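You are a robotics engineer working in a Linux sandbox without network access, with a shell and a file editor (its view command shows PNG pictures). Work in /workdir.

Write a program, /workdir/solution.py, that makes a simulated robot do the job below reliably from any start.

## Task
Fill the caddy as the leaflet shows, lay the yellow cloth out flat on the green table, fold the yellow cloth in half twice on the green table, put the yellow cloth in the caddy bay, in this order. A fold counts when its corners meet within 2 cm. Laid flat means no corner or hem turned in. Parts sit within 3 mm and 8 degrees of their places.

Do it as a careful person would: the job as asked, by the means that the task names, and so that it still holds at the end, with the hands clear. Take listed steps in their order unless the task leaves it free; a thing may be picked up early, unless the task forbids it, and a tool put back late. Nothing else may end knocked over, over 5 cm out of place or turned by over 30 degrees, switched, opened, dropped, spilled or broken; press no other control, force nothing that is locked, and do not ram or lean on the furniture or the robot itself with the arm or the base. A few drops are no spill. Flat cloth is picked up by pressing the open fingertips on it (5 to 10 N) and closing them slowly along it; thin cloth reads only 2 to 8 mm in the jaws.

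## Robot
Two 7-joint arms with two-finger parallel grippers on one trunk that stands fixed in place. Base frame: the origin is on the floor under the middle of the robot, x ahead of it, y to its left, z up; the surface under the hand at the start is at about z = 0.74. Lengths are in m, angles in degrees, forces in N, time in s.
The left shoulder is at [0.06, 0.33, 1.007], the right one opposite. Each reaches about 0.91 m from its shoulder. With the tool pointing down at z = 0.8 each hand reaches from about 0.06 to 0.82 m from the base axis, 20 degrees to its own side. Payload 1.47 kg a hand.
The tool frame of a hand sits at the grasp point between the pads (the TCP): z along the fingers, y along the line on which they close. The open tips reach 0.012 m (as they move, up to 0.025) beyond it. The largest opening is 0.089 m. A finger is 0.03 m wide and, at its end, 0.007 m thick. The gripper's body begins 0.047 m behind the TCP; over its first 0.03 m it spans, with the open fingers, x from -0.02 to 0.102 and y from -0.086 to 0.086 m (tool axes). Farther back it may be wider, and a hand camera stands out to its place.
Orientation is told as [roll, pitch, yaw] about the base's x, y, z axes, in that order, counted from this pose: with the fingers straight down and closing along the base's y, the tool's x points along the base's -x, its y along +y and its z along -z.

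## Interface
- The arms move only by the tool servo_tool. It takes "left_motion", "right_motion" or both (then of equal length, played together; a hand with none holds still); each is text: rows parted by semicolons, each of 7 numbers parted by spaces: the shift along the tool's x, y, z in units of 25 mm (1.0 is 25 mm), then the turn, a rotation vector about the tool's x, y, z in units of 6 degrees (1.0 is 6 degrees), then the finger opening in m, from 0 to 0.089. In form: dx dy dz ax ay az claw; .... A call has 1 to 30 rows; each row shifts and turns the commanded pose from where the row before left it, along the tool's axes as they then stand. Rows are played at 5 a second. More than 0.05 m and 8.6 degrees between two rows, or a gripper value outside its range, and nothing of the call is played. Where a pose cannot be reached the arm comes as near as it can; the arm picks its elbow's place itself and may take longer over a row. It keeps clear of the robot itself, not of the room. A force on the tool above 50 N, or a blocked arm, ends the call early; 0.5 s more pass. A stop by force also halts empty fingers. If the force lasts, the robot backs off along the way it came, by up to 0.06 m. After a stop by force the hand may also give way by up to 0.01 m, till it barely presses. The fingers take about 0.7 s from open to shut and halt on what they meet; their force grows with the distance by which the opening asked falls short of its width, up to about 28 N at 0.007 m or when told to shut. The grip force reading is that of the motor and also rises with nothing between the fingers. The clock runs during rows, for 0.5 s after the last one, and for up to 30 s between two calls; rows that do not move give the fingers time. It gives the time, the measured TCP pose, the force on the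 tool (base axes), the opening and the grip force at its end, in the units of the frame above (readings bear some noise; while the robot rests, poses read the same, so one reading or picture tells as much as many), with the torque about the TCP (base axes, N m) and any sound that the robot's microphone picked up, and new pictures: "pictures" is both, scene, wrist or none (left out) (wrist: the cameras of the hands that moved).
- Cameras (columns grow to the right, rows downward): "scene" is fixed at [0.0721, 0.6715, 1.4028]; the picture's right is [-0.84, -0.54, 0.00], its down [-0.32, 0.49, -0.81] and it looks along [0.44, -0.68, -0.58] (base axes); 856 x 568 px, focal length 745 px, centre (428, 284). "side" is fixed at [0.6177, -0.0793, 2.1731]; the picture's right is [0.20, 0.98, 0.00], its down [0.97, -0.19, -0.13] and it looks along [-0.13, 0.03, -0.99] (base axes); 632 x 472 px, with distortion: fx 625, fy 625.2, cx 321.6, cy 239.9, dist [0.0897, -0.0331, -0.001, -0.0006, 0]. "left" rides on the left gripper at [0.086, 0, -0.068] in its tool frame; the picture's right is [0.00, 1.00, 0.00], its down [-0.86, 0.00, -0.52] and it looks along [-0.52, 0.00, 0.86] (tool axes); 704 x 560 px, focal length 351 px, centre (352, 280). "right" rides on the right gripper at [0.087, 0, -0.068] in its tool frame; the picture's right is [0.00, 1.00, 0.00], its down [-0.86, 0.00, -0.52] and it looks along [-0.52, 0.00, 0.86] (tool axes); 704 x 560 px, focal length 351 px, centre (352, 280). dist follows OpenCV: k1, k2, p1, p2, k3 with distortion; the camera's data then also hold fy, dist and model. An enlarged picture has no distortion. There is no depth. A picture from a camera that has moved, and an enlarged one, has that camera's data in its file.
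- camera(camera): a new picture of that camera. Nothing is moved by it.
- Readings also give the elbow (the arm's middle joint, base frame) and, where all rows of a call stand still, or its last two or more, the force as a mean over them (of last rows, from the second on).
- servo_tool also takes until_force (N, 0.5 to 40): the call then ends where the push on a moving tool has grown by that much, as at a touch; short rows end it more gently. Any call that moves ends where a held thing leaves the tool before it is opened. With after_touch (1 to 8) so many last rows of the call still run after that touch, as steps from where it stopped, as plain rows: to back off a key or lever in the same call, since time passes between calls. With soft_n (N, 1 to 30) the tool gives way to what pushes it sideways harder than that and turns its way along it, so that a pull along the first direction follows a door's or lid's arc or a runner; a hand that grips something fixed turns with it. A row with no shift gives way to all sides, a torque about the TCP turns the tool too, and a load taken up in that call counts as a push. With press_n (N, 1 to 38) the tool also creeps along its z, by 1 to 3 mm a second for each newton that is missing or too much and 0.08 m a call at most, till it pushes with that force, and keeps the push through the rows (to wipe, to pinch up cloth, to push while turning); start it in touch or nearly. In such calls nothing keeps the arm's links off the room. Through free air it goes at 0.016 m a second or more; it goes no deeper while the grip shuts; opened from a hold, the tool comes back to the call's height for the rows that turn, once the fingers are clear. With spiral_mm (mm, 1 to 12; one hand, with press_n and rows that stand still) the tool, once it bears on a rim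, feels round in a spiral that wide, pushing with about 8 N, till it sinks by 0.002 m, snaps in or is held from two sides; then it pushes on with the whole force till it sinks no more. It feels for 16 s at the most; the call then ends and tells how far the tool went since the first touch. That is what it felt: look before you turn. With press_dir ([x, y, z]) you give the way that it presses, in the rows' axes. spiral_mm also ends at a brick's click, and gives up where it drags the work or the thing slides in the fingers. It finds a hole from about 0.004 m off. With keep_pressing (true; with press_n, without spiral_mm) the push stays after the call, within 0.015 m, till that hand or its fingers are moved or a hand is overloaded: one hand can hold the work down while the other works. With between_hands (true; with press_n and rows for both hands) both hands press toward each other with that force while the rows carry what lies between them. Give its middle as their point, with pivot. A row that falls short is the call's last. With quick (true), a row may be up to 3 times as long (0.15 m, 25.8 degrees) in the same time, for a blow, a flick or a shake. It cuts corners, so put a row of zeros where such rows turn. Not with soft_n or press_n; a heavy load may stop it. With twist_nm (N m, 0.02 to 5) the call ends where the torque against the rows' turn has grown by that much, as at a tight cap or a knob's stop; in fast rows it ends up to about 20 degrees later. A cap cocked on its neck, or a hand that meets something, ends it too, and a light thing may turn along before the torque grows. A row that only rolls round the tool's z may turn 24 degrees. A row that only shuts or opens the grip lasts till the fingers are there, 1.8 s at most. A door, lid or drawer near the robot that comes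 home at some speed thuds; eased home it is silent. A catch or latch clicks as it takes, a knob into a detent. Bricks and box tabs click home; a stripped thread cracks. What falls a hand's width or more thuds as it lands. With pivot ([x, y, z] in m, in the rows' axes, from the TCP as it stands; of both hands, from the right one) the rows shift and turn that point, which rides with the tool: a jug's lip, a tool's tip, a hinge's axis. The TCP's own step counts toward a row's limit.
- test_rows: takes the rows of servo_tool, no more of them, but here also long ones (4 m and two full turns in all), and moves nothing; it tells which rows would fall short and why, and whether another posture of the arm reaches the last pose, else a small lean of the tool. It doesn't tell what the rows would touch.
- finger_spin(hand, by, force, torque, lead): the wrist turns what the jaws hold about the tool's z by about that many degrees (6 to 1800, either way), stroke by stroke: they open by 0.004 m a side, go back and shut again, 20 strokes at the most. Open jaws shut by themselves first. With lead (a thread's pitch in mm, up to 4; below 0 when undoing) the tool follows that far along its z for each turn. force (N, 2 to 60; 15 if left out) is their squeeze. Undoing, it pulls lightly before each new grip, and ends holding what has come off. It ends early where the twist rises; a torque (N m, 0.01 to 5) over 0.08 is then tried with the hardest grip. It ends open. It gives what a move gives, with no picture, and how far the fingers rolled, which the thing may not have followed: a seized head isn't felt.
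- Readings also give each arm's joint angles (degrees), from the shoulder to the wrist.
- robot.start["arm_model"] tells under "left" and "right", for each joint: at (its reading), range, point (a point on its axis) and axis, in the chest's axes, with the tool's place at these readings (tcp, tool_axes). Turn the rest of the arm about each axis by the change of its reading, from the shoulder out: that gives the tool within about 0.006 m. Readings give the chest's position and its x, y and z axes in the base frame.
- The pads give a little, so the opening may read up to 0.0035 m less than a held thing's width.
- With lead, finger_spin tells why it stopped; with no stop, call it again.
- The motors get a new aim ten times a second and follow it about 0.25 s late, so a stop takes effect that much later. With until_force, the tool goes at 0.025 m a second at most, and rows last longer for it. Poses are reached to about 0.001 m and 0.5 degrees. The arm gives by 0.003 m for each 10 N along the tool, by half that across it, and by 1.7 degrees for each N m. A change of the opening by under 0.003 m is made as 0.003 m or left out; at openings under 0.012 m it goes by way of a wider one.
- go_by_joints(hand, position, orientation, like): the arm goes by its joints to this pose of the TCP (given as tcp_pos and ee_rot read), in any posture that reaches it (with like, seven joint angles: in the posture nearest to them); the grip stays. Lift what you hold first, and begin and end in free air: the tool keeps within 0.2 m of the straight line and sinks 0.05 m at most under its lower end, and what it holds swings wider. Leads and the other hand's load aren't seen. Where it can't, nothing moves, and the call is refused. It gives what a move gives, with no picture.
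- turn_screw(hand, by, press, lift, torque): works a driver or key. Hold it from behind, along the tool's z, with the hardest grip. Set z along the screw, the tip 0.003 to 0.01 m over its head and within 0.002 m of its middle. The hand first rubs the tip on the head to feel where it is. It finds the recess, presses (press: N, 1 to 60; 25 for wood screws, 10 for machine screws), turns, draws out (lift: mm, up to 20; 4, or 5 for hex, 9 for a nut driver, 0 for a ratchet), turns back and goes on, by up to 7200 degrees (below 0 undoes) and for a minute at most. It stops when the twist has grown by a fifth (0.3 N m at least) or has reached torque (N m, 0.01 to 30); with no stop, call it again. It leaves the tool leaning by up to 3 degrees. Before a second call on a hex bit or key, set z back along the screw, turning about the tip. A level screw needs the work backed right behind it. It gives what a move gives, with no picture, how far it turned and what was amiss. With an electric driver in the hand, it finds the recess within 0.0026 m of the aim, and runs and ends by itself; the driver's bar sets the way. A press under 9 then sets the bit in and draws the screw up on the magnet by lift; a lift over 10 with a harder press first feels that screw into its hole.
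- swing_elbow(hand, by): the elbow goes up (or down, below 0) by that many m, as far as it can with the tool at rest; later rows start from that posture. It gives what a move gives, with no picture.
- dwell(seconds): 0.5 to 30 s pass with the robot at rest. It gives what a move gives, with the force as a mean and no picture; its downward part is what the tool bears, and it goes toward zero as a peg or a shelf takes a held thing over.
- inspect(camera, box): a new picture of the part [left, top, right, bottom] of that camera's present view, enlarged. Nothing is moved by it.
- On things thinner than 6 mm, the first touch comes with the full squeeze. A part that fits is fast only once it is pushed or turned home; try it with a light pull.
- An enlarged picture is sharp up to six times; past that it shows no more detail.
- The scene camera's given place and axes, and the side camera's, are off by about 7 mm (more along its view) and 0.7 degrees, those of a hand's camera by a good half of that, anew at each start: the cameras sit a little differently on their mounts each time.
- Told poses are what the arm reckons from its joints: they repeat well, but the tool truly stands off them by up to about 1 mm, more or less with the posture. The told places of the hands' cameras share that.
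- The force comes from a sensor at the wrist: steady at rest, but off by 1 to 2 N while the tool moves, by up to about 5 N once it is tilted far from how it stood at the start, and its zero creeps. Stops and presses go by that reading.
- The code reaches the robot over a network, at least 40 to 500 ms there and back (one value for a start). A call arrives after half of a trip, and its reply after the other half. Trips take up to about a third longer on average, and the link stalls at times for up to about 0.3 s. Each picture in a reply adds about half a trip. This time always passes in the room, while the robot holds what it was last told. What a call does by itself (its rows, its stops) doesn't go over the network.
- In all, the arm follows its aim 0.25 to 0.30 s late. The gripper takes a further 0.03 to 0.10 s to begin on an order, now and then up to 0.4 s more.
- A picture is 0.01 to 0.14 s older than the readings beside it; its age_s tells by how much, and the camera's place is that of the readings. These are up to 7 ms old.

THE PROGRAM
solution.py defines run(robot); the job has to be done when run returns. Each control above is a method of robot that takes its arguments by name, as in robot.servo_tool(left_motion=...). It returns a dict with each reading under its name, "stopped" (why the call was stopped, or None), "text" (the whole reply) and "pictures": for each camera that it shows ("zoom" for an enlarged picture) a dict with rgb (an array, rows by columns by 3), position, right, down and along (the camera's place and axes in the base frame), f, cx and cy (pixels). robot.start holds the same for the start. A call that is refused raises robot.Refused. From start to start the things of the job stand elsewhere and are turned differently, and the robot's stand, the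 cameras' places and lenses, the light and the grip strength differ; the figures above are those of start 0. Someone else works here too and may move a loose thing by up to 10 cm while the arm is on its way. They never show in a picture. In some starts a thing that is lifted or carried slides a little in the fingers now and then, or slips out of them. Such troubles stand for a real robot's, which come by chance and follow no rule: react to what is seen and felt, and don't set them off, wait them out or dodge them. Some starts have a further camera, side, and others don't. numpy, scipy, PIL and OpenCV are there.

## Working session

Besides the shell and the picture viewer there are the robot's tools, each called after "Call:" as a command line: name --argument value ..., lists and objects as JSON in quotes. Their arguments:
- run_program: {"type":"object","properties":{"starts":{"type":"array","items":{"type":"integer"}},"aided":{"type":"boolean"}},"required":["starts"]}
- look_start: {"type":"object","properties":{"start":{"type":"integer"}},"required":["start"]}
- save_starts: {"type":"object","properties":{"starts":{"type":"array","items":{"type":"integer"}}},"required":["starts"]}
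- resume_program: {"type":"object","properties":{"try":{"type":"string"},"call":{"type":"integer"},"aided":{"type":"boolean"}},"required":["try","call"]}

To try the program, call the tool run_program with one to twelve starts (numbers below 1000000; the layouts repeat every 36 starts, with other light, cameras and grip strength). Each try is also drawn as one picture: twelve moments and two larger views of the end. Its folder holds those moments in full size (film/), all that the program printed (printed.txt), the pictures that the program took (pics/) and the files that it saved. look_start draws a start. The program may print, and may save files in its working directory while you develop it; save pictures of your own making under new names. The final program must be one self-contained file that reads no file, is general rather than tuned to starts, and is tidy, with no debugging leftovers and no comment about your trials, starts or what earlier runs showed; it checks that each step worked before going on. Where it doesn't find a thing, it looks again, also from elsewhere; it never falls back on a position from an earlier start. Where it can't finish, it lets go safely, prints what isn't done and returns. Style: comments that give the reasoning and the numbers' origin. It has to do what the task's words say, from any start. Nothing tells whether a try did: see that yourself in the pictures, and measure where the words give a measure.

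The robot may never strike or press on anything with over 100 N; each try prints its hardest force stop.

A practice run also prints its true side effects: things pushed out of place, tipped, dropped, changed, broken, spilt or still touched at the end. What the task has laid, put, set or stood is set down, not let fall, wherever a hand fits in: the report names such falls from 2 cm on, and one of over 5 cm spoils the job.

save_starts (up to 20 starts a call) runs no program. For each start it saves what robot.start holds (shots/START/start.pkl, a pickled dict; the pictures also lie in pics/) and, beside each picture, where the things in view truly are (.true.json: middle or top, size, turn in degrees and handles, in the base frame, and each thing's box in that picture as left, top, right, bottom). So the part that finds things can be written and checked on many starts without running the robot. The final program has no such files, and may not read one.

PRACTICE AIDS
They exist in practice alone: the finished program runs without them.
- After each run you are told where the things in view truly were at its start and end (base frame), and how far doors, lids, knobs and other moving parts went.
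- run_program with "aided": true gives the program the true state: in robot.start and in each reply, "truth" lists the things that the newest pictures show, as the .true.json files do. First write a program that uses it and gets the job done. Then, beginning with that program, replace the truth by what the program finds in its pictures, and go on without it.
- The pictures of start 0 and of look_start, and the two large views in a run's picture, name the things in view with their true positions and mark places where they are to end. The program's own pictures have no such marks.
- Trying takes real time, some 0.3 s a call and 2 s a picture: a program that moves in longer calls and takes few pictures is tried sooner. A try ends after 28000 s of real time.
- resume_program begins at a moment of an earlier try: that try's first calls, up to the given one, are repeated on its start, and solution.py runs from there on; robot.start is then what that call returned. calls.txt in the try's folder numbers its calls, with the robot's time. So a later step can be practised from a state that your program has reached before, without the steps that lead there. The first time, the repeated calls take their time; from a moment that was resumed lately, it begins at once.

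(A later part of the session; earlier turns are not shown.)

```bash
cd /workdir; ls; wc -l src/*.py; cat src/85_fold.py
```

```text
exp1.py
exp2.py
exp3.py
exp4.py
exp5.py
lib0.py
log.txt
pics
runs
shots
solution.py
src
start0
tools
v
   314 src/10_core.py
    50 src/20_see.py
   160 src/30_caddy.py
   204 src/40_parts.py
   148 src/50_bench.py
   334 src/60_fill.py
   124 src/70_cloth.py
   512 src/80_handle.py
   278 src/85_fold.py
    87 src/dbg.py
     4 src/layouts.py
  2215 total


# ---------------------------------------------------------------- folding it and putting it away

TABLE_LENGTH = 1.28


def corners_from(outline, direction):
    """The outline's four corners, anticlockwise; the first two end the side that faces this way."""
    corners = outline.quad()[0]
    return np.roll(corners, -np.argmax((corners + np.roll(corners, -1, 0)) @ direction), 0)


def plan_first_fold(bench, outline):
    """Both hands take the cloth up along its middle line, so that the halves hang side by side
    with their corners together, and lay it down with that line leading. Gives the pinches,
    the poses for them, and the way."""
    near_left, near_right, far_right, far_left = corners_from(outline, towards(180))
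    right, left = (near_right + far_right) / 2, (near_left + far_left) / 2
    along = unit(left - right)
    pinches = {"right": Pinch(right + 0.02 * along, left_of(along), 0.036), "left": Pinch(left - 0.02 * along, left_of(along), 0.036)}
    poses = {"right": pinches["right"].pose(bench, "right", -90), "left": pinches["left"].pose(bench, "left", 270)}
    # A half hangs 0.13 m below the fingertips. The last 0.08 m drag it, which unrolls a corner
    # that came down the wrong way. The strip is to end abreast of the caddy's bay.
    end = np.array([bench.front + 0.085, max((left[1] + right[1]) / 2, bench.caddy.xy[1] + 0.335)])
    course = ((0.21, 0.15), (0.195, 0.125), (0.12, 0.06), (0.07, 0.022), (0, 0.006))
    half, turn = np.linalg.norm(pinches["left"].xy - pinches["right"].xy) / 2, wrap(90 - heading(along))
    way = [{hand: holding(bench, hand, pinches[hand].xy, 0.14, pose.yaw, pose.lean) for hand, pose in poses.items()}]
    way += [{hand: holding(bench, hand, end + (back, side * half), height, poses[hand].yaw + turn)
             for hand, side in (("right", -1), ("left", 1))} for back, height in course]
    if min(arms_apart(bench, station) for station in [poses] + way) < 0.01:
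        raise Trouble("the arms would meet")
    return pinches, poses, way


def can_fold(bench, outline):
    try:
        return bool(plan_first_fold(bench, outline))
    except Trouble:
        return False


def check_place(outline, view, near):
    if not outline.agrees_with(view, near):
        raise Trouble("the cloth is not where it was")


def first_fold(bench, outline):
    """Makes the first fold; gives the middle of the strip, whose open side is the far one."""
    rig, (pinches, poses, way) = bench.rig, plan_first_fold(bench, outline)
    show(outline,'carry',pinches.values()) #D
    hover(bench, pinches, poses)
    check_place(outline, rig.look("left"), pinches["left"].xy)
    take_hold(bench, pinches, poses, 0.002)
    for part in (way[:2], way[2:]):
        rig.check(rig.go(as_ways(part), speed=0.1, settle=1))
        check_grip(rig, pinches)
    release(rig, list(pinches), towards(180))
    return (way[-1]["left"].p + way[-1]["right"].p)[:2] / 2 + (0.05, 0)


def tipped(xy, height, tilt, slant, opening=0.0, facing=0.0):
    """The left hand with its near fingertip so high above this place. The jaws close in the
    upright plane that faces this way; the fingers point ahead by the tilt and to the left by the slant."""
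    ahead, (cos, sin) = towards(facing), towards(tilt)
    fingers = towards(slant) @ np.array([lifted(sin * ahead, -cos), lifted(left_of(ahead), 0)])
    lean = unit(fingers[:2]) * np.degrees(np.arccos(-fingers[2]))
    pose = Pose((0, 0), 0, 270 + heading(lean_matrix(lean).T @ lifted(cos * ahead, sin)), lean)
    tip = pose.world((0, -opening / 2, tip_reach(opening)))
    return pose.shifted(lifted(xy, TABLE + height + 0.015 * abs(pose.axes[2, 0])) - tip)


def ease(bench, pose, opening):
    """By how many degrees the left arm stays clear of a folded elbow and of a straight wrist at
    this pose; below 0 where it can't stand so."""
    joints = bench.posture("left", pose)
    if joints is None or bench.clearance(pose.world(hand_points(opening))) < 0.004:
        return -1
    # The hand's back has to stay 0.17 m from the axis of its own arm's foot.
    back = np.linalg.norm((pose.world((0, 0, -0.22)) - SHOULDER["left"])[:2])
    return min(166 - joints[3], 88 - abs(joints[4]), joints[5] - 15, 300 * (back - 0.17))


class Scoop:
    """Several layers can't be pinched off the table without shifting them. So the folded cloth is
    slid part way over the table's front edge and taken by its faces: the near finger comes up
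    from below and bends it up against the far one. With the jaws so wide open and tilted, the
    far finger stays 14 mm above the table while the near one is 22 mm below it."""

    OPENING, TILT, DIP = 0.072, 30, 0.022

    def __init__(self, bench):
        """The edge lies so near the shoulder that the arm needs a place far to the left, and a slant."""
        def merit(option):
            y, slant = option
            poses = [tipped((bench.front - 0.04, y), height, self.TILT, slant, self.OPENING) for height in (0.035, -self.DIP)]
            return min(10, *(ease(bench, pose, self.OPENING) for pose in poses)) - 0.3 * abs(slant + 15) - y

        self.left_end = bench.right_end + TABLE_LENGTH
        self.y, self.slant = max(product(np.arange(self.left_end - 0.085, bench.caddy.xy[1] + 0.3, -0.02), (-15, -20, -25, -30)), key=merit)
        self.bench, self.edge = bench, bench.front

    def find_edge(self, outline):
        """Takes the table's edge from the picture that shows the overhang, so that its errors cancel."""
        corner = (self.bench.front - 0.03, outline.middle[1] - 0.15)
        green = outline.view.from_above(outline.view.masks["table"].astype(np.float32), corner, (0.06, 0.3), TABLE)
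        plain = (green[:15].max(0) < 0.5) & (green[-15:].min(0) > 0.5)
        if plain.sum() > 20:
            self.edge = corner[0] + 0.001 * (len(green) - 0.5 - np.median(green[:, plain].sum(0)))
        log('   EDGE',self.edge-self.bench.front,plain.sum()) #D

    def slide(self, outline, cornerwise):
        """Slides the cloth as a whole under both fingertips, till what was its left side, or that
        side's far corner, overhangs the edge. Gives its outline there, and its near and far
        ends. The overhang droops out of sight, so it is reckoned from the far end."""
        bench, rig, side = self.bench, self.bench.rig, 90
        # Such overhangs are enough to grip and still stand out stiffly. A corner is turned to
        # lie along the slanting fingers.
        overhang, wanted = (V['over'], -15) if cornerwise else (0.022, 0)
        length = np.linalg.norm(((-1, 0, 1, 0) if cornerwise else (-0.5, -0.5, 0.5, 0.5)) @ corners_from(outline, towards(side)))
        park(bench, "right")
        for _ in range(4):
            a, b, c, d = corners_from(outline, towards(side))
            far, inward = (c, unit(unit(c - b) + unit(c - d))) if cornerwise else ((c + d) / 2, unit(c + d - a - b))
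            middle, turn = far - length / 2 * inward, wrap(wanted - heading(inward))
            goal = (self.edge - overhang, self.y) + length / 2 * towards(wanted)
            log('   SLIDE',middle-goal,turn,length) #D
            if abs(turn) < 4 and np.all(np.abs(middle - goal) < (0.005, 0.015)):
                return outline, far - length * inward, far
            pinch = Pinch(middle, inward, 0.08)
            pose = pinch.pose(bench, "left", 210 - turn / 2)
            hover(bench, {"left": pinch}, {"left": pose})
            check_place(outline, rig.look("left"), (a + d) / 2)
            rig.check(rig.go({"left": pose.shifted((0, 0, 0.02))}))
            press_down(rig, "left", pose, pinch.opening)
            # It is turned where all of it stays on the table.
            radius = np.linalg.norm(c - middle) + 0.005
            stops = [(self.edge + radius, min(goal[1], self.left_end - radius))] * int(abs(turn) > 20) + [goal]
            way = [Pose(xy, rig.pose("left").p[2], pose.yaw + turn) for xy in stops]
            rig.check(rig.go({"left": way}, speed=0.06, settle=1, **{**pressing(pose), "press_n": 5}))
            rig.go({"left": rig.pose("left").shifted((0, 0, 0.05))})
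            outline, side = look_at_cloth(bench, goal, 0.22 + 1.2 * radius, TABLE + 0.003), side + turn
            show(outline,'over') #D
            self.find_edge(outline)
        raise Trouble("the cloth did not slide to the edge")

    def take(self, outline, xy, layers):
        """Takes the overhang at this place of its end; gives the place on the edge."""
        bench, rig = self.bench, self.bench.rig
        end, y = xy - (self.edge, 0)
        # The fingertip goes down 12 mm clear of the overhang, and under it. Then it rises so that
        # its pad carries the cloth's end round the edge, while the jaws narrow.
        course = ((end - 0.015, 0.035, self.OPENING), (end - 0.015, -self.DIP, self.OPENING), (-0.016, -self.DIP, self.OPENING),
                  (-0.007, 0, 0.057), (-0.003, 0.005, 0.047), (-0.003, 0.006, 0.014))
        stations = [(tipped((self.edge + x, y), height, self.TILT, self.slant, opening), opening) for x, height, opening in course]
        bench.travel("left", *stations[0])
        check_place(outline, rig.look("left"), outline.middle)
        for part in (stations[1:2], stations[2:]):
            rig.check(rig.glide("left", part))
            if not rig.is_at("left", part[-1][0], 0.004):
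                raise Trouble("the hand fell short")
        rig.fingers(["left"], [0.0])
        print('w%.1f'%(1000*rig.width('left')),end=' '); watch(bench,'shut','left') #D
        if rig.width("left") < (layers - 0.4) * LAYER:
            raise Trouble("not all layers were caught")
        return np.array([self.edge, y])

    def holding(self, xy, height, tilt, slant, facing=0.0):
        """The pose nearest to this tilt and slant at which the arm is at ease."""
        for more, aside in sorted(product(range(0, 46, 5), (0, 5, -5, 10, -10, -15)), key=lambda change: change[0] + 2 * abs(change[1])):
            pose = tipped(xy, height, tilt + more, slant + aside, 0.0, facing)
            if ease(self.bench, pose, 0.03) > 0 and stretch_of("left", pose) < ARM - 0.012:
                return pose
        raise Trouble("a place for the cloth is out of reach")

    def carry(self, way, speed=0.1, **options):
        rig = self.bench.rig
        rig.check(rig.go({"left": way}, speed=speed, settle=1, **options))
        check_grip(rig, ["left"])


def second_fold(scoop, outline):
    """Two hands don't fit side by side on the strip, but it is stiff enough to be turned over by
    one end. Gives the middle of the square, whose open corner is the far left one."""
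    outline, near, far = scoop.slide(outline, False)
    # The open side is the limper one, so the hand takes it 10 mm nearer to that. The fingertips
    # hold 20 mm of it; their arch stays inside the half circle that the free cloth allows.
    first, last, radius = scoop.take(outline, near + (0, 0.01), 2), far + (V['short'], 0.01), SIDE / 2 - 0.02
    way = [scoop.holding(first + t * (last - first), max(height * radius, 0.012), tilt, scoop.slant) for t, height, tilt in
           ((0.04, 0.25, 28), (0.15, 0.56, 22), (0.5, 0.78, 3), (0.8, 0.52, -13), (0.97, 0.16, -15), (1, 0, -15))]
    scoop.carry(way)
    watch(scoop.bench,'laid','left') #D
    release(scoop.bench.rig, ["left"], towards(0))
    return far - (SIDE / 4, 0)


def into_bay(scoop, outline):
    """Takes the square by its open corner, so that its own corners stay together. As it hangs, its
    side corners swing towards the robot; laid down away from the robot, it lands on its other
    face and they fall open. Gives its middle; the open corner is the far right one."""
    bench, rig = scoop.bench, scoop.bench.rig
    outline, near, _ = scoop.slide(outline, True)
    check_caddy(bench)
    park(bench, "right")
    middle, facing = bench.caddy.world(BAY_MIDDLE + (0, 0.015)), bench.caddy.angle - 45
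    # It hangs 0.18 m below the fingertips, and the held corner falls 0.03 m beyond them.
    way = [scoop.holding(middle + ahead * towards(facing), height, tilt, 0, facing) for ahead, height, tilt in V['course']]
    first = scoop.take(outline, near, 4)
    up = [scoop.holding(first + ahead * towards(-15), height, tilt, (1 - t) * scoop.slant, t * facing) for ahead, height, tilt, t in V['up']]
    scoop.carry(up + way[:1], 0.12)
    log('   HANG',fit_caddy([rig.look('left')], bench.caddy, (), (0.005, 0.002), doubt=0.002)[2],[p.lean.round() for p in way]); watch(bench,'hang','left') #D
    scoop.carry(way[1:4]); watch(bench,'half','left') #D
    scoop.carry(way[4:-1])
    rig.go({"left": way[-1]}, speed=0.025, until_force=4)
    watch(bench,'laid','left') #D
    rig.fingers(["left"], [0.016] * 3)
    for ahead, up, opening in V['out']:
        rig.go({"left": rig.commanded("left").shifted(lifted(ahead * towards(facing), up))}, grip=opening, speed=0.05, settle=1)
        watch(bench,'open','left') #D
    return middle


def hand_for(bench, xy):
    """The left hand if it reaches this place upright (0.69 m), or as well as the right one.
    The other hand makes room."""
    far = {hand: np.linalg.norm(xy - shoulder[:2]) for hand, shoulder in SHOULDER.items()}
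    hand, other = ("left", "right") if far["left"] < max(0.69, far["right"]) else ("right", "left")
    park(bench, other)
    return hand


class OpenCorner:
    """The corner of the folded cloth that points this way, at which its own corners should meet.
    Layers look all alike, so they are told by touch."""

    def __init__(self, bench, outline, direction):
        corners = outline.quad()[0]
        corners = np.roll(corners, -np.argmax(corners @ direction), 0)
        self.xy = corners[0]
        self.back, self.aside = sorted((unit(other - self.xy) for other in corners[[1, 3]]), key=lambda leg: abs(leg[1]))
        self.bench, self.hand = bench, hand_for(bench, self.xy)
        # In the bay the fingertips can't overhang the cloth as far.
        room = bench.caddy.in_bay(self.xy)
        self.overhang = 0.016 if room < -0.03 else min(room - 0.009, 0.016)

    def touch(self, back, aside):
        """Presses the shut fingertips (14 by 30 mm) on this place; gives their height."""
        bench, hand = self.bench, self.hand
        # Turned by 10 degrees, so that the last joint stays clear of its end.
        probe = Pinch(self.xy + back * self.back + aside * self.aside, turned(self.aside, -10 * (hand == "right")), 0.0)
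        pose = probe.pose(bench, hand, mid_yaw(hand, self.xy))
        above = pose.shifted((0, 0, 0.022))
        if bench.rig.is_at(hand, above, 0.1):
            bench.rig.check(bench.rig.go({hand: [bench.rig.pose(hand).at(above.p[2] + 0.012), above.shifted((0, 0, 0.012)), above]}, grip=0.0, speed=0.12))
        else:
            bench.travel(hand, above.shifted((0, 0, 0.012)), 0.0)
        press_down(bench.rig, hand, pose, 0.0)
        log('   TOUCH',back,aside,1000*(bench.rig.pose(hand).p[2]-pose.p[2]),float(bench.rig.force(hand)[2]),pose.lean,cloth_truth()[0].round(3).tolist()) #D
        return bench.rig.pose(hand).p[2]

    def is_full(self):
        """Whether its last 14 mm each way are as thick as the cloth is farther in."""
        lack = self.touch(0.06, 0.06) - self.touch(0.015 - self.overhang, 0.007)
        self.bench.rig.go({self.hand: self.bench.rig.pose(self.hand).shifted((0, 0, 0.035))}, speed=0.12)
        print('t%.1f'%(1000*lack),end=' ') #D
        return lack < 0.6 * LAYER


def look_at_fold(bench, near, length):
    """The outline of the folded cloth, which must be a rectangle of this length and half the
    cloth's width. Layers that lie 20 mm apart would make it 10 mm wider."""
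    floor = BAY_FLOOR if bench.caddy.in_bay(near) > 0 else TABLE
    outline = look_at_cloth(bench, near, 0.24 + 0.55 * length, floor + 0.005, hand_for(bench, near - (0.05, 0)))
    corners = corners_from(outline, towards(0))
    excess = np.linalg.norm(corners - np.roll(corners, -1, 0), axis=1) - (length, SIDE / 2, length, SIDE / 2)
    gaps(outline,'F1' if length>0.2 else 'F2' if floor==TABLE else 'BAY'); show(outline,'fold' if floor==TABLE else 'bay') #D
    outline.neat = outline.whole and outline.quad()[1] < 0.014 and np.abs(excess).max() < 0.012
    return outline
```

```bash
cd /workdir; cat src/10_core.py; cat src/dbg.py; cat /tmp/res14.py /tmp/e.py; cat tools/build.sh
```

```text
from functools import cached_property
from itertools import product

import numpy as np
import cv2
from scipy.ndimage import gaussian_filter1d, map_coordinates
from scipy.optimize import least_squares, minimize
from scipy.spatial.transform import Rotation

# ---------------------------------------------------------------- the robot

TABLE = 0.74                # table height, from the task's text
TIP = 0.025                 # nearly shut fingertips reach this far beyond the TCP
WIDE = 0.089                # largest opening
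SHOULDER = {"left": np.array([0.06, 0.33, 1.007]), "right": np.array([0.06, -0.33, 1.007])}
# From the arm model: upper arm and forearm together are 0.649 m long; the TCP lies
# 0.247 m beyond the wrist along the tool and 0.076 m beside it.
ARM, WRIST_BACK, WRIST_SIDE = 0.649, 0.247, 0.076
DOWN = np.diag([-1.0, 1.0, -1.0])   # tool axes at roll, pitch and yaw 0


class Trouble(Exception):
    """A step did not go as planned; the caller looks again and decides anew."""


def unit(v):
    return np.asarray(v, float) / max(np.linalg.norm(v), 1e-9)


def heading(v):
    return np.degrees(np.arctan2(v[1], v[0]))


def towards(angle):
    return np.array([np.cos(np.radians(angle)), np.sin(np.radians(angle))])


def wrap(angle, period=360.0):
    return (angle + period / 2) % period - period / 2


def lean_matrix(lean):
    return cv2.Rodrigues(np.radians([lean[1], -lean[0], 0.0]))[0]


class Pose:
    """A TCP pose: place, yaw, and lean (the level direction in which the fingers point
    away from straight down; its length is the angle). The yaw is not wrapped, so that
    a move between two poses turns the way that the last joint has room for."""

    def __init__(self, xy, z, yaw, lean=(0.0, 0.0)):
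        self.p = np.array([xy[0], xy[1], z], float)
        self.yaw = float(yaw)
        self.lean = np.array(lean, float)
        c, s = towards(yaw)
        self.axes = lean_matrix(self.lean) @ np.array([[c, -s, 0], [s, c, 0], [0, 0, 1]]) @ DOWN

    def world(self, points):
        return self.p + np.asarray(points) @ self.axes.T

    def at(self, z):
        return Pose(self.p, z, self.yaw, self.lean)

    def shifted(self, d):
        return Pose(self.p + d, self.p[2] + d[2], self.yaw, self.lean)

    def mix(self, other, t):
        p = self.p + t * (other.p - self.p)
        return Pose(p, p[2], self.yaw + t * (other.yaw - self.yaw), self.lean + t * (other.lean - self.lean))

    def row_to(self, other, opening):
        """The servo's row, in its units of 25 mm and 6 degrees."""
        spin = Rotation.from_matrix(self.axes.T @ other.axes).as_rotvec(degrees=True)
        return [*(self.axes.T @ (other.p - self.p) / 0.025), *(spin / 6), opening]


def azimuth(hand, p):
    return heading(np.asarray(p[:2]) - SHOULDER[hand][:2])


def mid_yaw(hand, p):
    """The yaw at which the last joint is in the middle of its range."""
    return azimuth(hand, p) + (180.0 if hand == "left" else -180.0)


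def yaw_choices(hand, p, yaw, period=180.0):
    """The yaws, whole periods apart, that the last joint (175 degrees each way) allows."""
    all_turns = yaw + period * np.arange(-round(720 / period), round(720 / period) + 1)
    return [y for y in all_turns if abs(y - mid_yaw(hand, p)) <= 172]


def stretch_of(hand, pose):
    """Distance from shoulder to wrist at this pose."""
    z = pose.axes[:, 2]
    d = pose.p - WRIST_BACK * z - SHOULDER[hand]
    along = d @ z
    return np.hypot(along, np.linalg.norm(d - along * z) - WRIST_SIDE)


def reaching(hand, xy, z, yaw, spare=0.02):
    """The pose at this place with the least outward lean that brings it into reach."""
    out = towards(azimuth(hand, xy))
    for angle in range(0, 76, 3):
        pose = Pose(xy, z, yaw, angle * out)
        if stretch_of(hand, pose) <= ARM - spare:
            break
    return pose


class Arm:
    """The arm's kinematics, from the model that the robot gives at the start."""

    def __init__(self, hand, start):
        model, chest = start["arm_model"][hand], np.array(start["chest position"])
        self.hand, self.at, self.range = hand, np.array(model["at"]), np.array(model["range"])
        self.axis, self.point = [unit(a) for a in model["axis"]], np.array(model["point"]) + chest
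        self.tcp, self.tool = np.array(model["tcp"]) + chest, np.array(model["tool_axes"]).T

    def forward(self, joints):
        """The TCP, the tool's axes, and a point on each joint's axis and its direction."""
        turn, shift, points, axes = np.eye(3), np.zeros(3), [], []
        for axis, point, angle in zip(self.axis, self.point, np.radians(joints - self.at)):
            points.append(turn @ point + shift)
            axes.append(turn @ axis)
            turn = turn @ cv2.Rodrigues(axis * angle)[0]
            shift = points[-1] - turn @ point
        return turn @ self.tcp + shift, turn @ self.tool, np.array(points), np.array(axes)

    def solve(self, pose):
        """The joint angles for a pose with the elbow straight up (third joint at 0), which
        keeps it from the wall and the wrist from its ends; None if there are none."""
        if stretch_of(self.hand, pose) > ARM:
            return None
        sign = 1 if self.hand == "left" else -1
        joints = np.array([azimuth(self.hand, pose.p), 10, 0, 95, 0, 70, sign * (pose.yaw - mid_yaw(self.hand, pose.p))])
        free = np.arange(7) != 2
        for _ in range(25):
            tcp, tool, points, axes = self.forward(joints)
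            miss = np.concatenate([pose.p - tcp, 0.3 * cv2.Rodrigues(pose.axes @ tool.T)[0].ravel()])
            if np.linalg.norm(miss) < 0.0005:
                # The elbow is straight at 23 degrees; near that the tool can't be steered.
                inside = np.all(joints > self.range[:, 0] + 5) and np.all(joints < self.range[:, 1] - 5) and joints[3] > 40
                return joints if inside and abs(joints[4]) < 100 else None
            slopes = np.vstack([np.cross(axes, tcp - points).T, 0.3 * axes.T])[:, free]
            step = np.degrees(np.linalg.solve(slopes.T @ slopes + 1e-5 * np.eye(6), slopes.T @ miss))
            joints[free] += step * min(1, 25 / np.abs(step).max())
        return None


class Rig:
    """Moves in the base frame, on top of the robot's rows."""

    def __init__(self, robot):
        self.robot = robot
        self.now = dict(robot.start)
        self.arms = {h: Arm(h, robot.start) for h in SHOULDER}
        self.asked = {h: 0.0 if self.width(h) < 0.012 else self.width(h) for h in SHOULDER}
        self.aim = {h: None for h in SHOULDER}              # the commanded poses, where known
        self.mount = {h: np.zeros(6) for h in SHOULDER}     # corrections of the hand cameras

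    def note(self, reply):
        self.now.update(reply)
        return reply

    @staticmethod
    def check(stopped):
        if stopped:
            raise Trouble(stopped)

    def width(self, hand):
        return self.now[hand + "_grip_width"]

    def force(self, hand):
        return np.array(self.now[hand + "_contact_force"], float)

    def joints(self, hand):
        return np.array(self.now[hand + "_joint angles"], float)

    def pose(self, hand):
        p, joints = self.now[hand + "_tcp_pos"], self.joints(hand)
        axes = Rotation.from_euler("xyz", self.now[hand + "_ee_rot"], degrees=True).as_matrix() @ DOWN
        lean = unit(axes[:2, 2]) * np.degrees(np.arccos(np.clip(-axes[2, 2], -1, 1)))
        yaw = heading(lean_matrix(lean).T @ axes @ DOWN[:, 0])
        near = mid_yaw(hand, p) + (joints[6] if hand == "left" else -joints[6])
        return Pose(p, p[2], near + wrap(yaw - near), lean)

    def commanded(self, hand):
        """Rows count from the commanded pose. The arm rests up to 1 mm and 0.5 degrees off
        it, so the reading stands in for it only where it is not known."""
        aim = self.aim[hand]
        return aim if aim is not None and self.is_at(hand, aim, 0.002, 1.0) else self.pose(hand)

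    def is_at(self, hand, pose, within=0.003, degrees=2.5):
        now = self.pose(hand)
        return (np.linalg.norm(now.p - pose.p) < within
                and np.hypot(now.yaw - pose.yaw, np.linalg.norm(now.lean - pose.lean)) < degrees)

    def swing(self, hand, pose, joints):
        """Goes to a pose by the joints, each turning evenly to these angles. The robot refuses
        a swing that strays far from the straight line; such a one is made in three parts."""
        def attempt(position, axes, like):
            angles = Rotation.from_matrix(axes @ DOWN).as_euler("xyz", degrees=True)
            try:
                self.note(self.robot.go_by_joints(hand=hand, position=position.tolist(), orientation=angles.tolist(), like=like.tolist()))
            except self.robot.Refused:
                return "the move was refused"
            return self.now["stopped"]

        first, self.aim[hand] = self.joints(hand), pose
        stopped = attempt(pose.p, pose.axes, joints)
        if stopped == "the move was refused":
            for between in (first + (joints - first) / 3, joints - (joints - first) / 3):
                self.check(attempt(*self.arms[hand].forward(between)[:2], between))
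            stopped = attempt(pose.p, pose.axes, joints)
        return stopped

    def play(self, rows, **options):
        """Plays rows of any number; tells why they were stopped, or None."""
        if "press_n" in options:
            self.aim.update({hand: None for hand in rows})
        for i in range(0, len(next(iter(rows.values()))), 30):
            texts = {h + "_motion": ";".join(" ".join("%.5f" % v for v in row) for row in r[i:i + 30])
                     for h, r in rows.items()}
            if self.note(self.robot.servo_tool(**texts, **options))["stopped"]:
                self.aim.update({hand: None for hand in rows})
                return self.now["stopped"]
        return None

    def go(self, ways, grip=None, speed=0.22, settle=0, **options):
        """Moves one or both hands, in step, through their lists of poses."""
        ways = {h: [self.commanded(h)] + (w if isinstance(w, list) else [w]) for h, w in ways.items()}
        for hand in ways if grip is not None else ():
            self.asked[hand] = grip
        rows = {h: [] for h in ways}
        turn = 16.0 if options.get("quick") else 8.0        # degrees a row; 8.6 are allowed
        for k in range(len(next(iter(ways.values()))) - 1):
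            count = max(max(np.linalg.norm(w[k + 1].p - w[k].p) / (speed / 5),
                            np.hypot(w[k + 1].yaw - w[k].yaw, np.linalg.norm(w[k + 1].lean - w[k].lean)) / turn)
                        for w in ways.values())
            count = max(1, int(np.ceil(count)))
            for hand, w in ways.items():
                steps = [w[k].mix(w[k + 1], i / count) for i in range(count + 1)]
                rows[hand] += [a.row_to(b, self.asked[hand]) for a, b in zip(steps, steps[1:])]
        for hand in ways:
            self.aim[hand] = ways[hand][-1]
            rows[hand] += [[0] * 6 + [self.asked[hand]]] * settle
        return self.play(rows, **options)

    def glide(self, hand, stations):
        """Moves a hand and its fingers together, slowly, through these poses with their openings.
        The arm follows a row later than the fingers do, so its part comes a row earlier."""
        rows = []
        for (a, before), (b, after) in zip([(self.commanded(hand), self.asked[hand])] + stations, stations):
            count = int(np.ceil(max(np.linalg.norm(b.p - a.p) / 0.007, abs(after - before) / 0.008, 1)))
            rows += [a.mix(b, i / count).row_to(a.mix(b, (i + 1) / count), before + (after - before) * i / count) for i in range(count)]
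        self.aim[hand], self.asked[hand] = stations[-1]
        return self.play({hand: rows + [[0] * 6 + [self.asked[hand]]]})

    def fingers(self, hands, openings, **options):
        """Sets the openings one after the other, with the tools at rest."""
        for hand in hands:
            self.asked[hand] = openings[-1]
        return self.play({h: [[0] * 6 + [w] for w in openings] for h in hands}, **options)

    def look(self, hand):
        picture = self.note(self.robot.camera(camera=hand))["pictures"][hand]
        return View(picture, self.mount[hand], self.width(hand))


class View:
    """A picture with its pinhole camera, corrected by a shift and a turn in its own axes."""

    def __init__(self, picture, mount=np.zeros(6), opening=WIDE):
        self.rgb, self.opening = picture["rgb"], opening
        self.told_origin = np.array(picture["position"], float)
        told = np.column_stack([picture["right"], picture["down"], picture["along"]])
        self.told_axes = Rotation.from_matrix(told).as_matrix()
        self.lens = np.array([[picture["f"], 0, picture["cx"] - 0.5],
                              [0, picture.get("fy", picture["f"]), picture["cy"] - 0.5], [0, 0, 1]])
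        if picture.get("dist") is not None:
            self.rgb = cv2.undistort(self.rgb, self.lens, np.array(picture["dist"], float))
        self.correct(mount)

    @cached_property
    def image(self):
        return balanced(self.rgb)

    @cached_property
    def masks(self):
        return colour_masks(self.image)

    def correct(self, mount):
        self.origin = self.told_origin + self.told_axes @ mount[:3]
        self.axes = self.told_axes @ Rotation.from_rotvec(mount[3:]).as_matrix()

    def pixel(self, points):
        q = (np.asarray(points, float) - self.origin) @ self.axes @ self.lens.T
        return q[..., :2] / np.maximum(q[..., 2:], 1e-6)

    def pixel_size(self, point):
        return max((point - self.origin) @ self.axes[:, 2], 0.02) / self.lens[0, 0]

    def point(self, pixels, z):
        """Where the rays through these pixels meet the level z."""
        pixels = np.asarray(pixels, float)
        rays = np.concatenate([pixels, np.ones_like(pixels[..., :1])], -1) @ np.linalg.inv(self.lens).T @ self.axes.T
        return self.origin + rays * (z - self.origin[2]) / rays[..., 2:]

    def from_above(self, image, corner, size, z, step=0.001):
        """The image laid out on the level z: rows run along x and columns along y from the corner."""
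        level = np.column_stack([[0, step, 0], [step, 0, 0], np.array([*corner, z]) - self.origin])
        shape = (int(size[1] / step), int(size[0] / step))
        return cv2.warpPerspective(image, self.lens @ self.axes.T @ level, shape,
                                   flags=cv2.INTER_LINEAR | cv2.WARP_INVERSE_MAP)

# ---- debugging layer
import os, json
LOG=open('log.txt','w')
def log(*a):
    LOG.write(' '.join(('%.4f'%x if isinstance(x,float) else np.array2string(x,precision=4,suppress_small=True,max_line_width=200) if isinstance(x,np.ndarray) else str(x)) for x in a)+'\n'); LOG.flush()
class Spy:
    def __init__(s,robot): s.r=robot; s.start=robot.start; s.Refused=robot.Refused; s.n=0; s.truth={}; s.clock=0; s.limit=1e9; s.take(robot.start)
    def take(s,r):
        for t in r.get('truth',[]): s.truth[t['name']]=t
        s.clock=r.get('clock',s.clock)
    def __getattr__(s,name):
        f=getattr(s.r,name)
        def g(**k):
            if s.clock>s.limit: raise TimeoutError()
            r=f(**k); s.n+=1; s.take(r)
            hs=[h for h in('left','right') if h+'_motion' in k or k.get('hand')==h]
            o=' '.join('%s=%s'%(a,b) for a,b in k.items() if not a.endswith('_motion'))
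            if name!='test_rows':
                log('  #%d %.1f %s %s'%(s.n,s.clock,name[:6],o),*['%s n%d p%s r%s F%s w%.4f g%.0f j7=%.0f e%s'%(h[0],k.get(h+'_motion','').count(';')+1,r[h+'_tcp_pos'],r[h+'_ee_rot'],r[h+'_contact_force'],r[h+'_grip_width'],r[h+'_grasp_force'],r[h+'_joint angles'][6],np.round(r[h+'_elbow'],2)) for h in hs if h+'_tcp_pos' in r],*(['STOP',r['stopped']] if r.get('stopped') else []),
                    *[l for l in r['text'].split('\n') if ('short' in l or 'sound' in l or 'heard' in l) and name=='servo_tool'])
            return r
        return g
SPY=None
def cloth_truth():
    c=SPY.truth.get('yellow cloth') if SPY else None
    return (np.array(c['own_corners']),c['lies_open']) if c else (None,None)
NS=[0]
def save(name,img):
    NS[0]+=1; cv2.imwrite('d%02d_%s.jpg'%(NS[0],name),np.ascontiguousarray(img[...,::-1]))
TN={'black jar':'black cream jar','brown jar':'brown cream jar','red jar':'red cream jar','dauber':'round dauber','cleaner bottle':'small cleaner bottle','spray can':'proofing spray can','suede pack':'suede rubber pack','lace pack':'lace pack'}
def err(name,p):
    t=SPY.truth.get(TN[name])
    if not t: return '%.4f,%.4f'%tuple(p.xy)
    return '(%.1f,%.1f%s)'%(*(1000*(p.xy-t['centre'][:2])),',%.1f'%wrap(p.angle+90-t['yaw'],180) if PARTS[name].box else '')
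def inhand(name,grasp,bench):
    t=SPY.truth.get(TN[name])
    if not t: return ''
    ps=bench.rig.pose('right'); s=Spot(t['centre'],0,t['centre'][2]-PARTS[name].height/2)
    return 'off%s tilt%s yaw%s'%(np.round(1000*(ps.p-grasp.pose(s,ps.yaw).p),1),t.get('tilt'),t['yaw'])
def show(o,name,pinches=(),marks=()):
    c=SPY.truth['wooden caddy']['centre'][:2]+np.array([-0.25,0.06]) if name[:3]!='bay' else SPY.truth['wooden caddy']['centre'][:2]+np.array([-0.25,-0.3])
    im=np.clip(o.view.from_above(o.view.image,c,(0.48,0.62),o.z)*1.3,0,255).astype(np.uint8); px=lambda q:tuple(int(v) for v in((np.array(q[:2])-c)*1000)[::-1])
    for v in o.vertices: cv2.circle(im,px(v.xy),3,(0,0,255),-1); cv2.putText(im,'%.0f'%(v.clean*10),px(v.xy-0.02*v.inward),0,0.7,(0,0,255),2)
    tc,op=cloth_truth()
    if tc is not None:
        for q in tc: cv2.circle(im,px(q),7,(255,0,0),2)
        cv2.putText(im,'%.2f A%.4f'%(op,o.area),(5,470),0,0.9,(255,255,255),2)
    for m,col in zip(pinches,((255,0,255),(0,255,255))):
        u=m.across; v=left_of(u)
        for sg in(-1,1): cv2.line(im,px(m.xy+sg*u*m.opening/2-v*0.015),px(m.xy+sg*u*m.opening/2+v*0.015),col,3)
    save(name,im)
def cloth_bench(robot):
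    """bench for cloth-only experiments"""
    rig=Rig(robot); bench=Bench(rig)
    for n in PARTS: t=SPY.truth[TN[n]]; bench.spots[n]=Spot(t['centre'],t['yaw']-90); bench.trust[n]=1
    views=search_caddy(bench)[1:]; bench.leaflet=find_leaflet(views,bench.caddy)
    C=np.array(SPY.truth['wooden caddy']['centre'][:2]); bench.front=C[0]-0.208; bench.right_end=C[1]-0.508
    park(bench,'right'); views=calibrate(bench,'left'); bench.leaflet=find_leaflet(views,bench.caddy) or bench.leaflet
    bench.stowed=set(PARTS); bench.spots={}
    return bench
def gaps(o,tag):
    q,st=o.quad(); c=cloth_truth()[0]; iu=np.triu_indices(4,1)
    d=np.linalg.norm(c[:,None]-c,axis=2)[iu]; d2=np.linalg.norm(c[:,None,:2]-c[:,:2],axis=2)[iu]; k=np.argsort(d); k=k[:2] if tag=='F1' else k[-1:]
    log('STATE',tag,o.area,st,o.whole,np.linalg.norm(q-np.roll(q,1,0),axis=1),'3d',d[k],'2d',d2[k],c.round(3).tolist()); print(tag,'/'.join('%.0f'%(1000*x) for x in d[k]),'(%.0f)'%(1000*d2[k].max()),end=' ')
def runno(): return int(os.path.basename(os.getcwd()).split('_')[0]) if os.path.basename(os.getcwd())[:3].isdigit() else -1
def snap(bench,tag,at,half=110):
    """zoomed scene picture round a place + truth"""
    r=bench.rig.robot
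    if not hasattr(snap,'v'): snap.v=View(r.camera(camera='scene')['pictures']['scene'])
    u,v=snap.v.pixel(np.array(at)); H,W=snap.v.rgb.shape[:2]; u=np.clip(u,half*1.29,W-half*1.29); v=np.clip(v,half,H-half)
    p=r.inspect(camera='scene',box=[int(u-half*1.29),int(v-half),int(u+half*1.29),int(v+half)])['pictures']
    save(tag,np.clip(list(p.values())[0]['rgb']*1.4,0,255).astype(np.uint8))
def observer(bench,cam,target):
    """right hand so that its camera stands at cam and looks at target"""
    d=unit(np.array(target)-cam); az=heading(d); off=np.degrees(np.arccos(-d[2]))
    p=Pose((0,0),0,az if az<0 else az-360,(off-31.2)*towards(az)); p=p.shifted(np.array(cam)-p.world(CAMERA))
    return p
def watch(bench,tag,hand='right'):
    v=bench.rig.look(hand); save(tag,v.rgb[::-1,::-1] if v.axes[2,1]>0 else v.rgb); log('  C',tag,G(cloth_truth()[0]),cloth_truth()[0].round(3).tolist(),'w',bench.rig.width('left'))
def G(c): iu=np.triu_indices(4,1); return '%.0f(%.0f)'%(1000*np.linalg.norm(c[:,None]-c,axis=2)[iu].max(),1000*np.linalg.norm(c[:,None,:2]-c[:,:2],axis=2)[iu].max())
V=dict(short=-0.016,over=0.034,up=((0.02,0.07,28,0),(0.07,0.16,25,0.4),(0.13,0.24,20,0.8)),course=((-0.125,0.24,20),(-0.125,0.185,20),(-0.09,0.172,15),(-0.04,0.135,10),(0.02,0.08,5),(0.055,0.038,0),(0.072,0.016,0)),out=((0.008,0.003,0.034),(0,0.05,0.034)))
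ZOOM=False
def zoom(rig,tag,hand='left'):
    rig=getattr(rig,'rig',rig); p=rig.robot.inspect(camera=hand,box=[212,215,492,430])['pictures']; save(tag+'_'+hand[0],list(p.values())[0]['rgb']); log('  C',tag,cloth_truth()[0].round(3).tolist(),'w',rig.width(hand))
def state(o,tag=''):
    log('STATE',o.area,cloth_truth()[1],o.whole,o.quad()[1],o.is_flat(),tag,cloth_truth()[0].round(3).tolist()); print(tag+'%.0f'%(100*cloth_truth()[1]),end=' ')
RES= {'arm': {'left': {'at': [39.14, -16.21, -14.15, 116.64, -4.0, 79.1, -153.78], 'range': [[-175.0, 175.0], [-116.0, 118.0], [-175.0, 175.0], [-3.0, 181.0], [-175.0, 175.0], [-95.0, 178.0], [-175.0, 175.0]], 'point': [[0.06, 0.33, 0.0], [0.06, 0.33, 0.0], [-0.0035, 0.3816, 0.2813], [0.0426, 0.3607, 0.2956], [0.3596, 0.2102, 0.3069], [0.3596, 0.2102, 0.3069], [0.4278, 0.1765, 0.2099]], 'axis': [[0.0, 0.0, -1.0], [0.6313, 0.7756, 0.0], [0.2166, -0.1763, -0.9602], [0.4301, 0.9002, -0.0683], [-0.8805, 0.4349, 0.1885], [0.4429, 0.8966, 0.0003], [-0.0006, 0.0, 1.0]], 'slides': [False, False, False, False, False, False, False], 'tcp': [0.4279, 0.1765, 0.0602], 'tool_axes': [[-1.0, 0.0012, -0.0006], [0.0012, 1.0, 0.0], [0.0006, 0.0, -1.0]]}, 'right': {'at': [81.11, -31.66, -48.18, 122.66, -23.42, 80.52, -138.22], 'range': [[-175.0, 175.0], [-116.0, 118.0], [-175.0, 175.0], [-3.0, 181.0], [-175.0, 175.0], [-95.0, 178.0], [-175.0, 175.0]], 'point': [[0.06, -0.33, 0.0], [0.06, -0.33, 0.0], [0.0362, -0.4819, 0.2494], [0.0795, -0.4585, 0.2678], [0.3612, -0.2494, 0.2815], [0.3612, -0.2494, 0.2815], [0.4181, -0.199, 0.1845]], 'axis': [[0.0, 0.0, 1.0], [-0.988, 0.1545, 0.0], [-0.0811, -0.5186, 0.8512], [-0.5609, 0.7297, 0.3911], [0.7374, 0.6551, -0.1647], [-0.6642, 0.7475, -0.001], [0.0006, -0.0007, -1.0]], 'slides': [False, False, False, False, False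, False, False], 'tcp': [0.4182, -0.1991, 0.0348], 'tool_axes': [[-1.0, 0.0027, -0.0006], [0.0027, 1.0, -0.0007], [0.0006, -0.0007, -1.0]]}}, 'chest': [0.0001, 0.0, 1.0071], 'mount': {'left': [0.0005, 0.0009, -0.0079, -0.0027, 0.0022, 0.0057]}, 'caddy': [0.53, -0.01], 'leaf': [0.7825, -0.013333333333333343, 0.0]}

def resumed(robot):
    robot.start=dict(robot.start); robot.start.setdefault('arm_model',RES['arm']); robot.start.setdefault('chest position',RES['chest'])
    rig=Rig(robot); b=Bench(rig); b.caddy=Caddy(RES['caddy'],0); b.leaflet=Spot(RES['leaf'][:2],RES['leaf'][2]); b.front=b.caddy.xy[0]-0.21; b.right_end=b.caddy.xy[1]-0.508
    b.stowed=set(PARTS); robot.truth.setdefault('wooden caddy',{'centre':RES['caddy']})
    for h,m in RES['mount'].items(): rig.mount[h]=np.array(m)
    return b

def run(robot):
    global SPY
    SPY=robot=Spy(robot); bench=resumed(robot); rig=bench.rig
    o=look_at_fold(bench,np.array([bench.front+0.135,bench.caddy.xy[1]+0.335]),SIDE)
    k=Scoop(bench); o=look_at_fold(bench,second_fold(k,o),SIDE/2)
    near=into_bay(k,o); o=look_at_fold(bench,near,SIDE/2)
    OpenCorner(bench,o,(1,-1)).is_full(); look_at_fold(bench,near,SIDE/2)
#!/bin/bash
cd /workdir; cat src/[1-8]*.py src/dbg.py src/layouts.py $1 > solution.py; python3 -c "import ast;ast.parse(open('solution.py').read())"
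```

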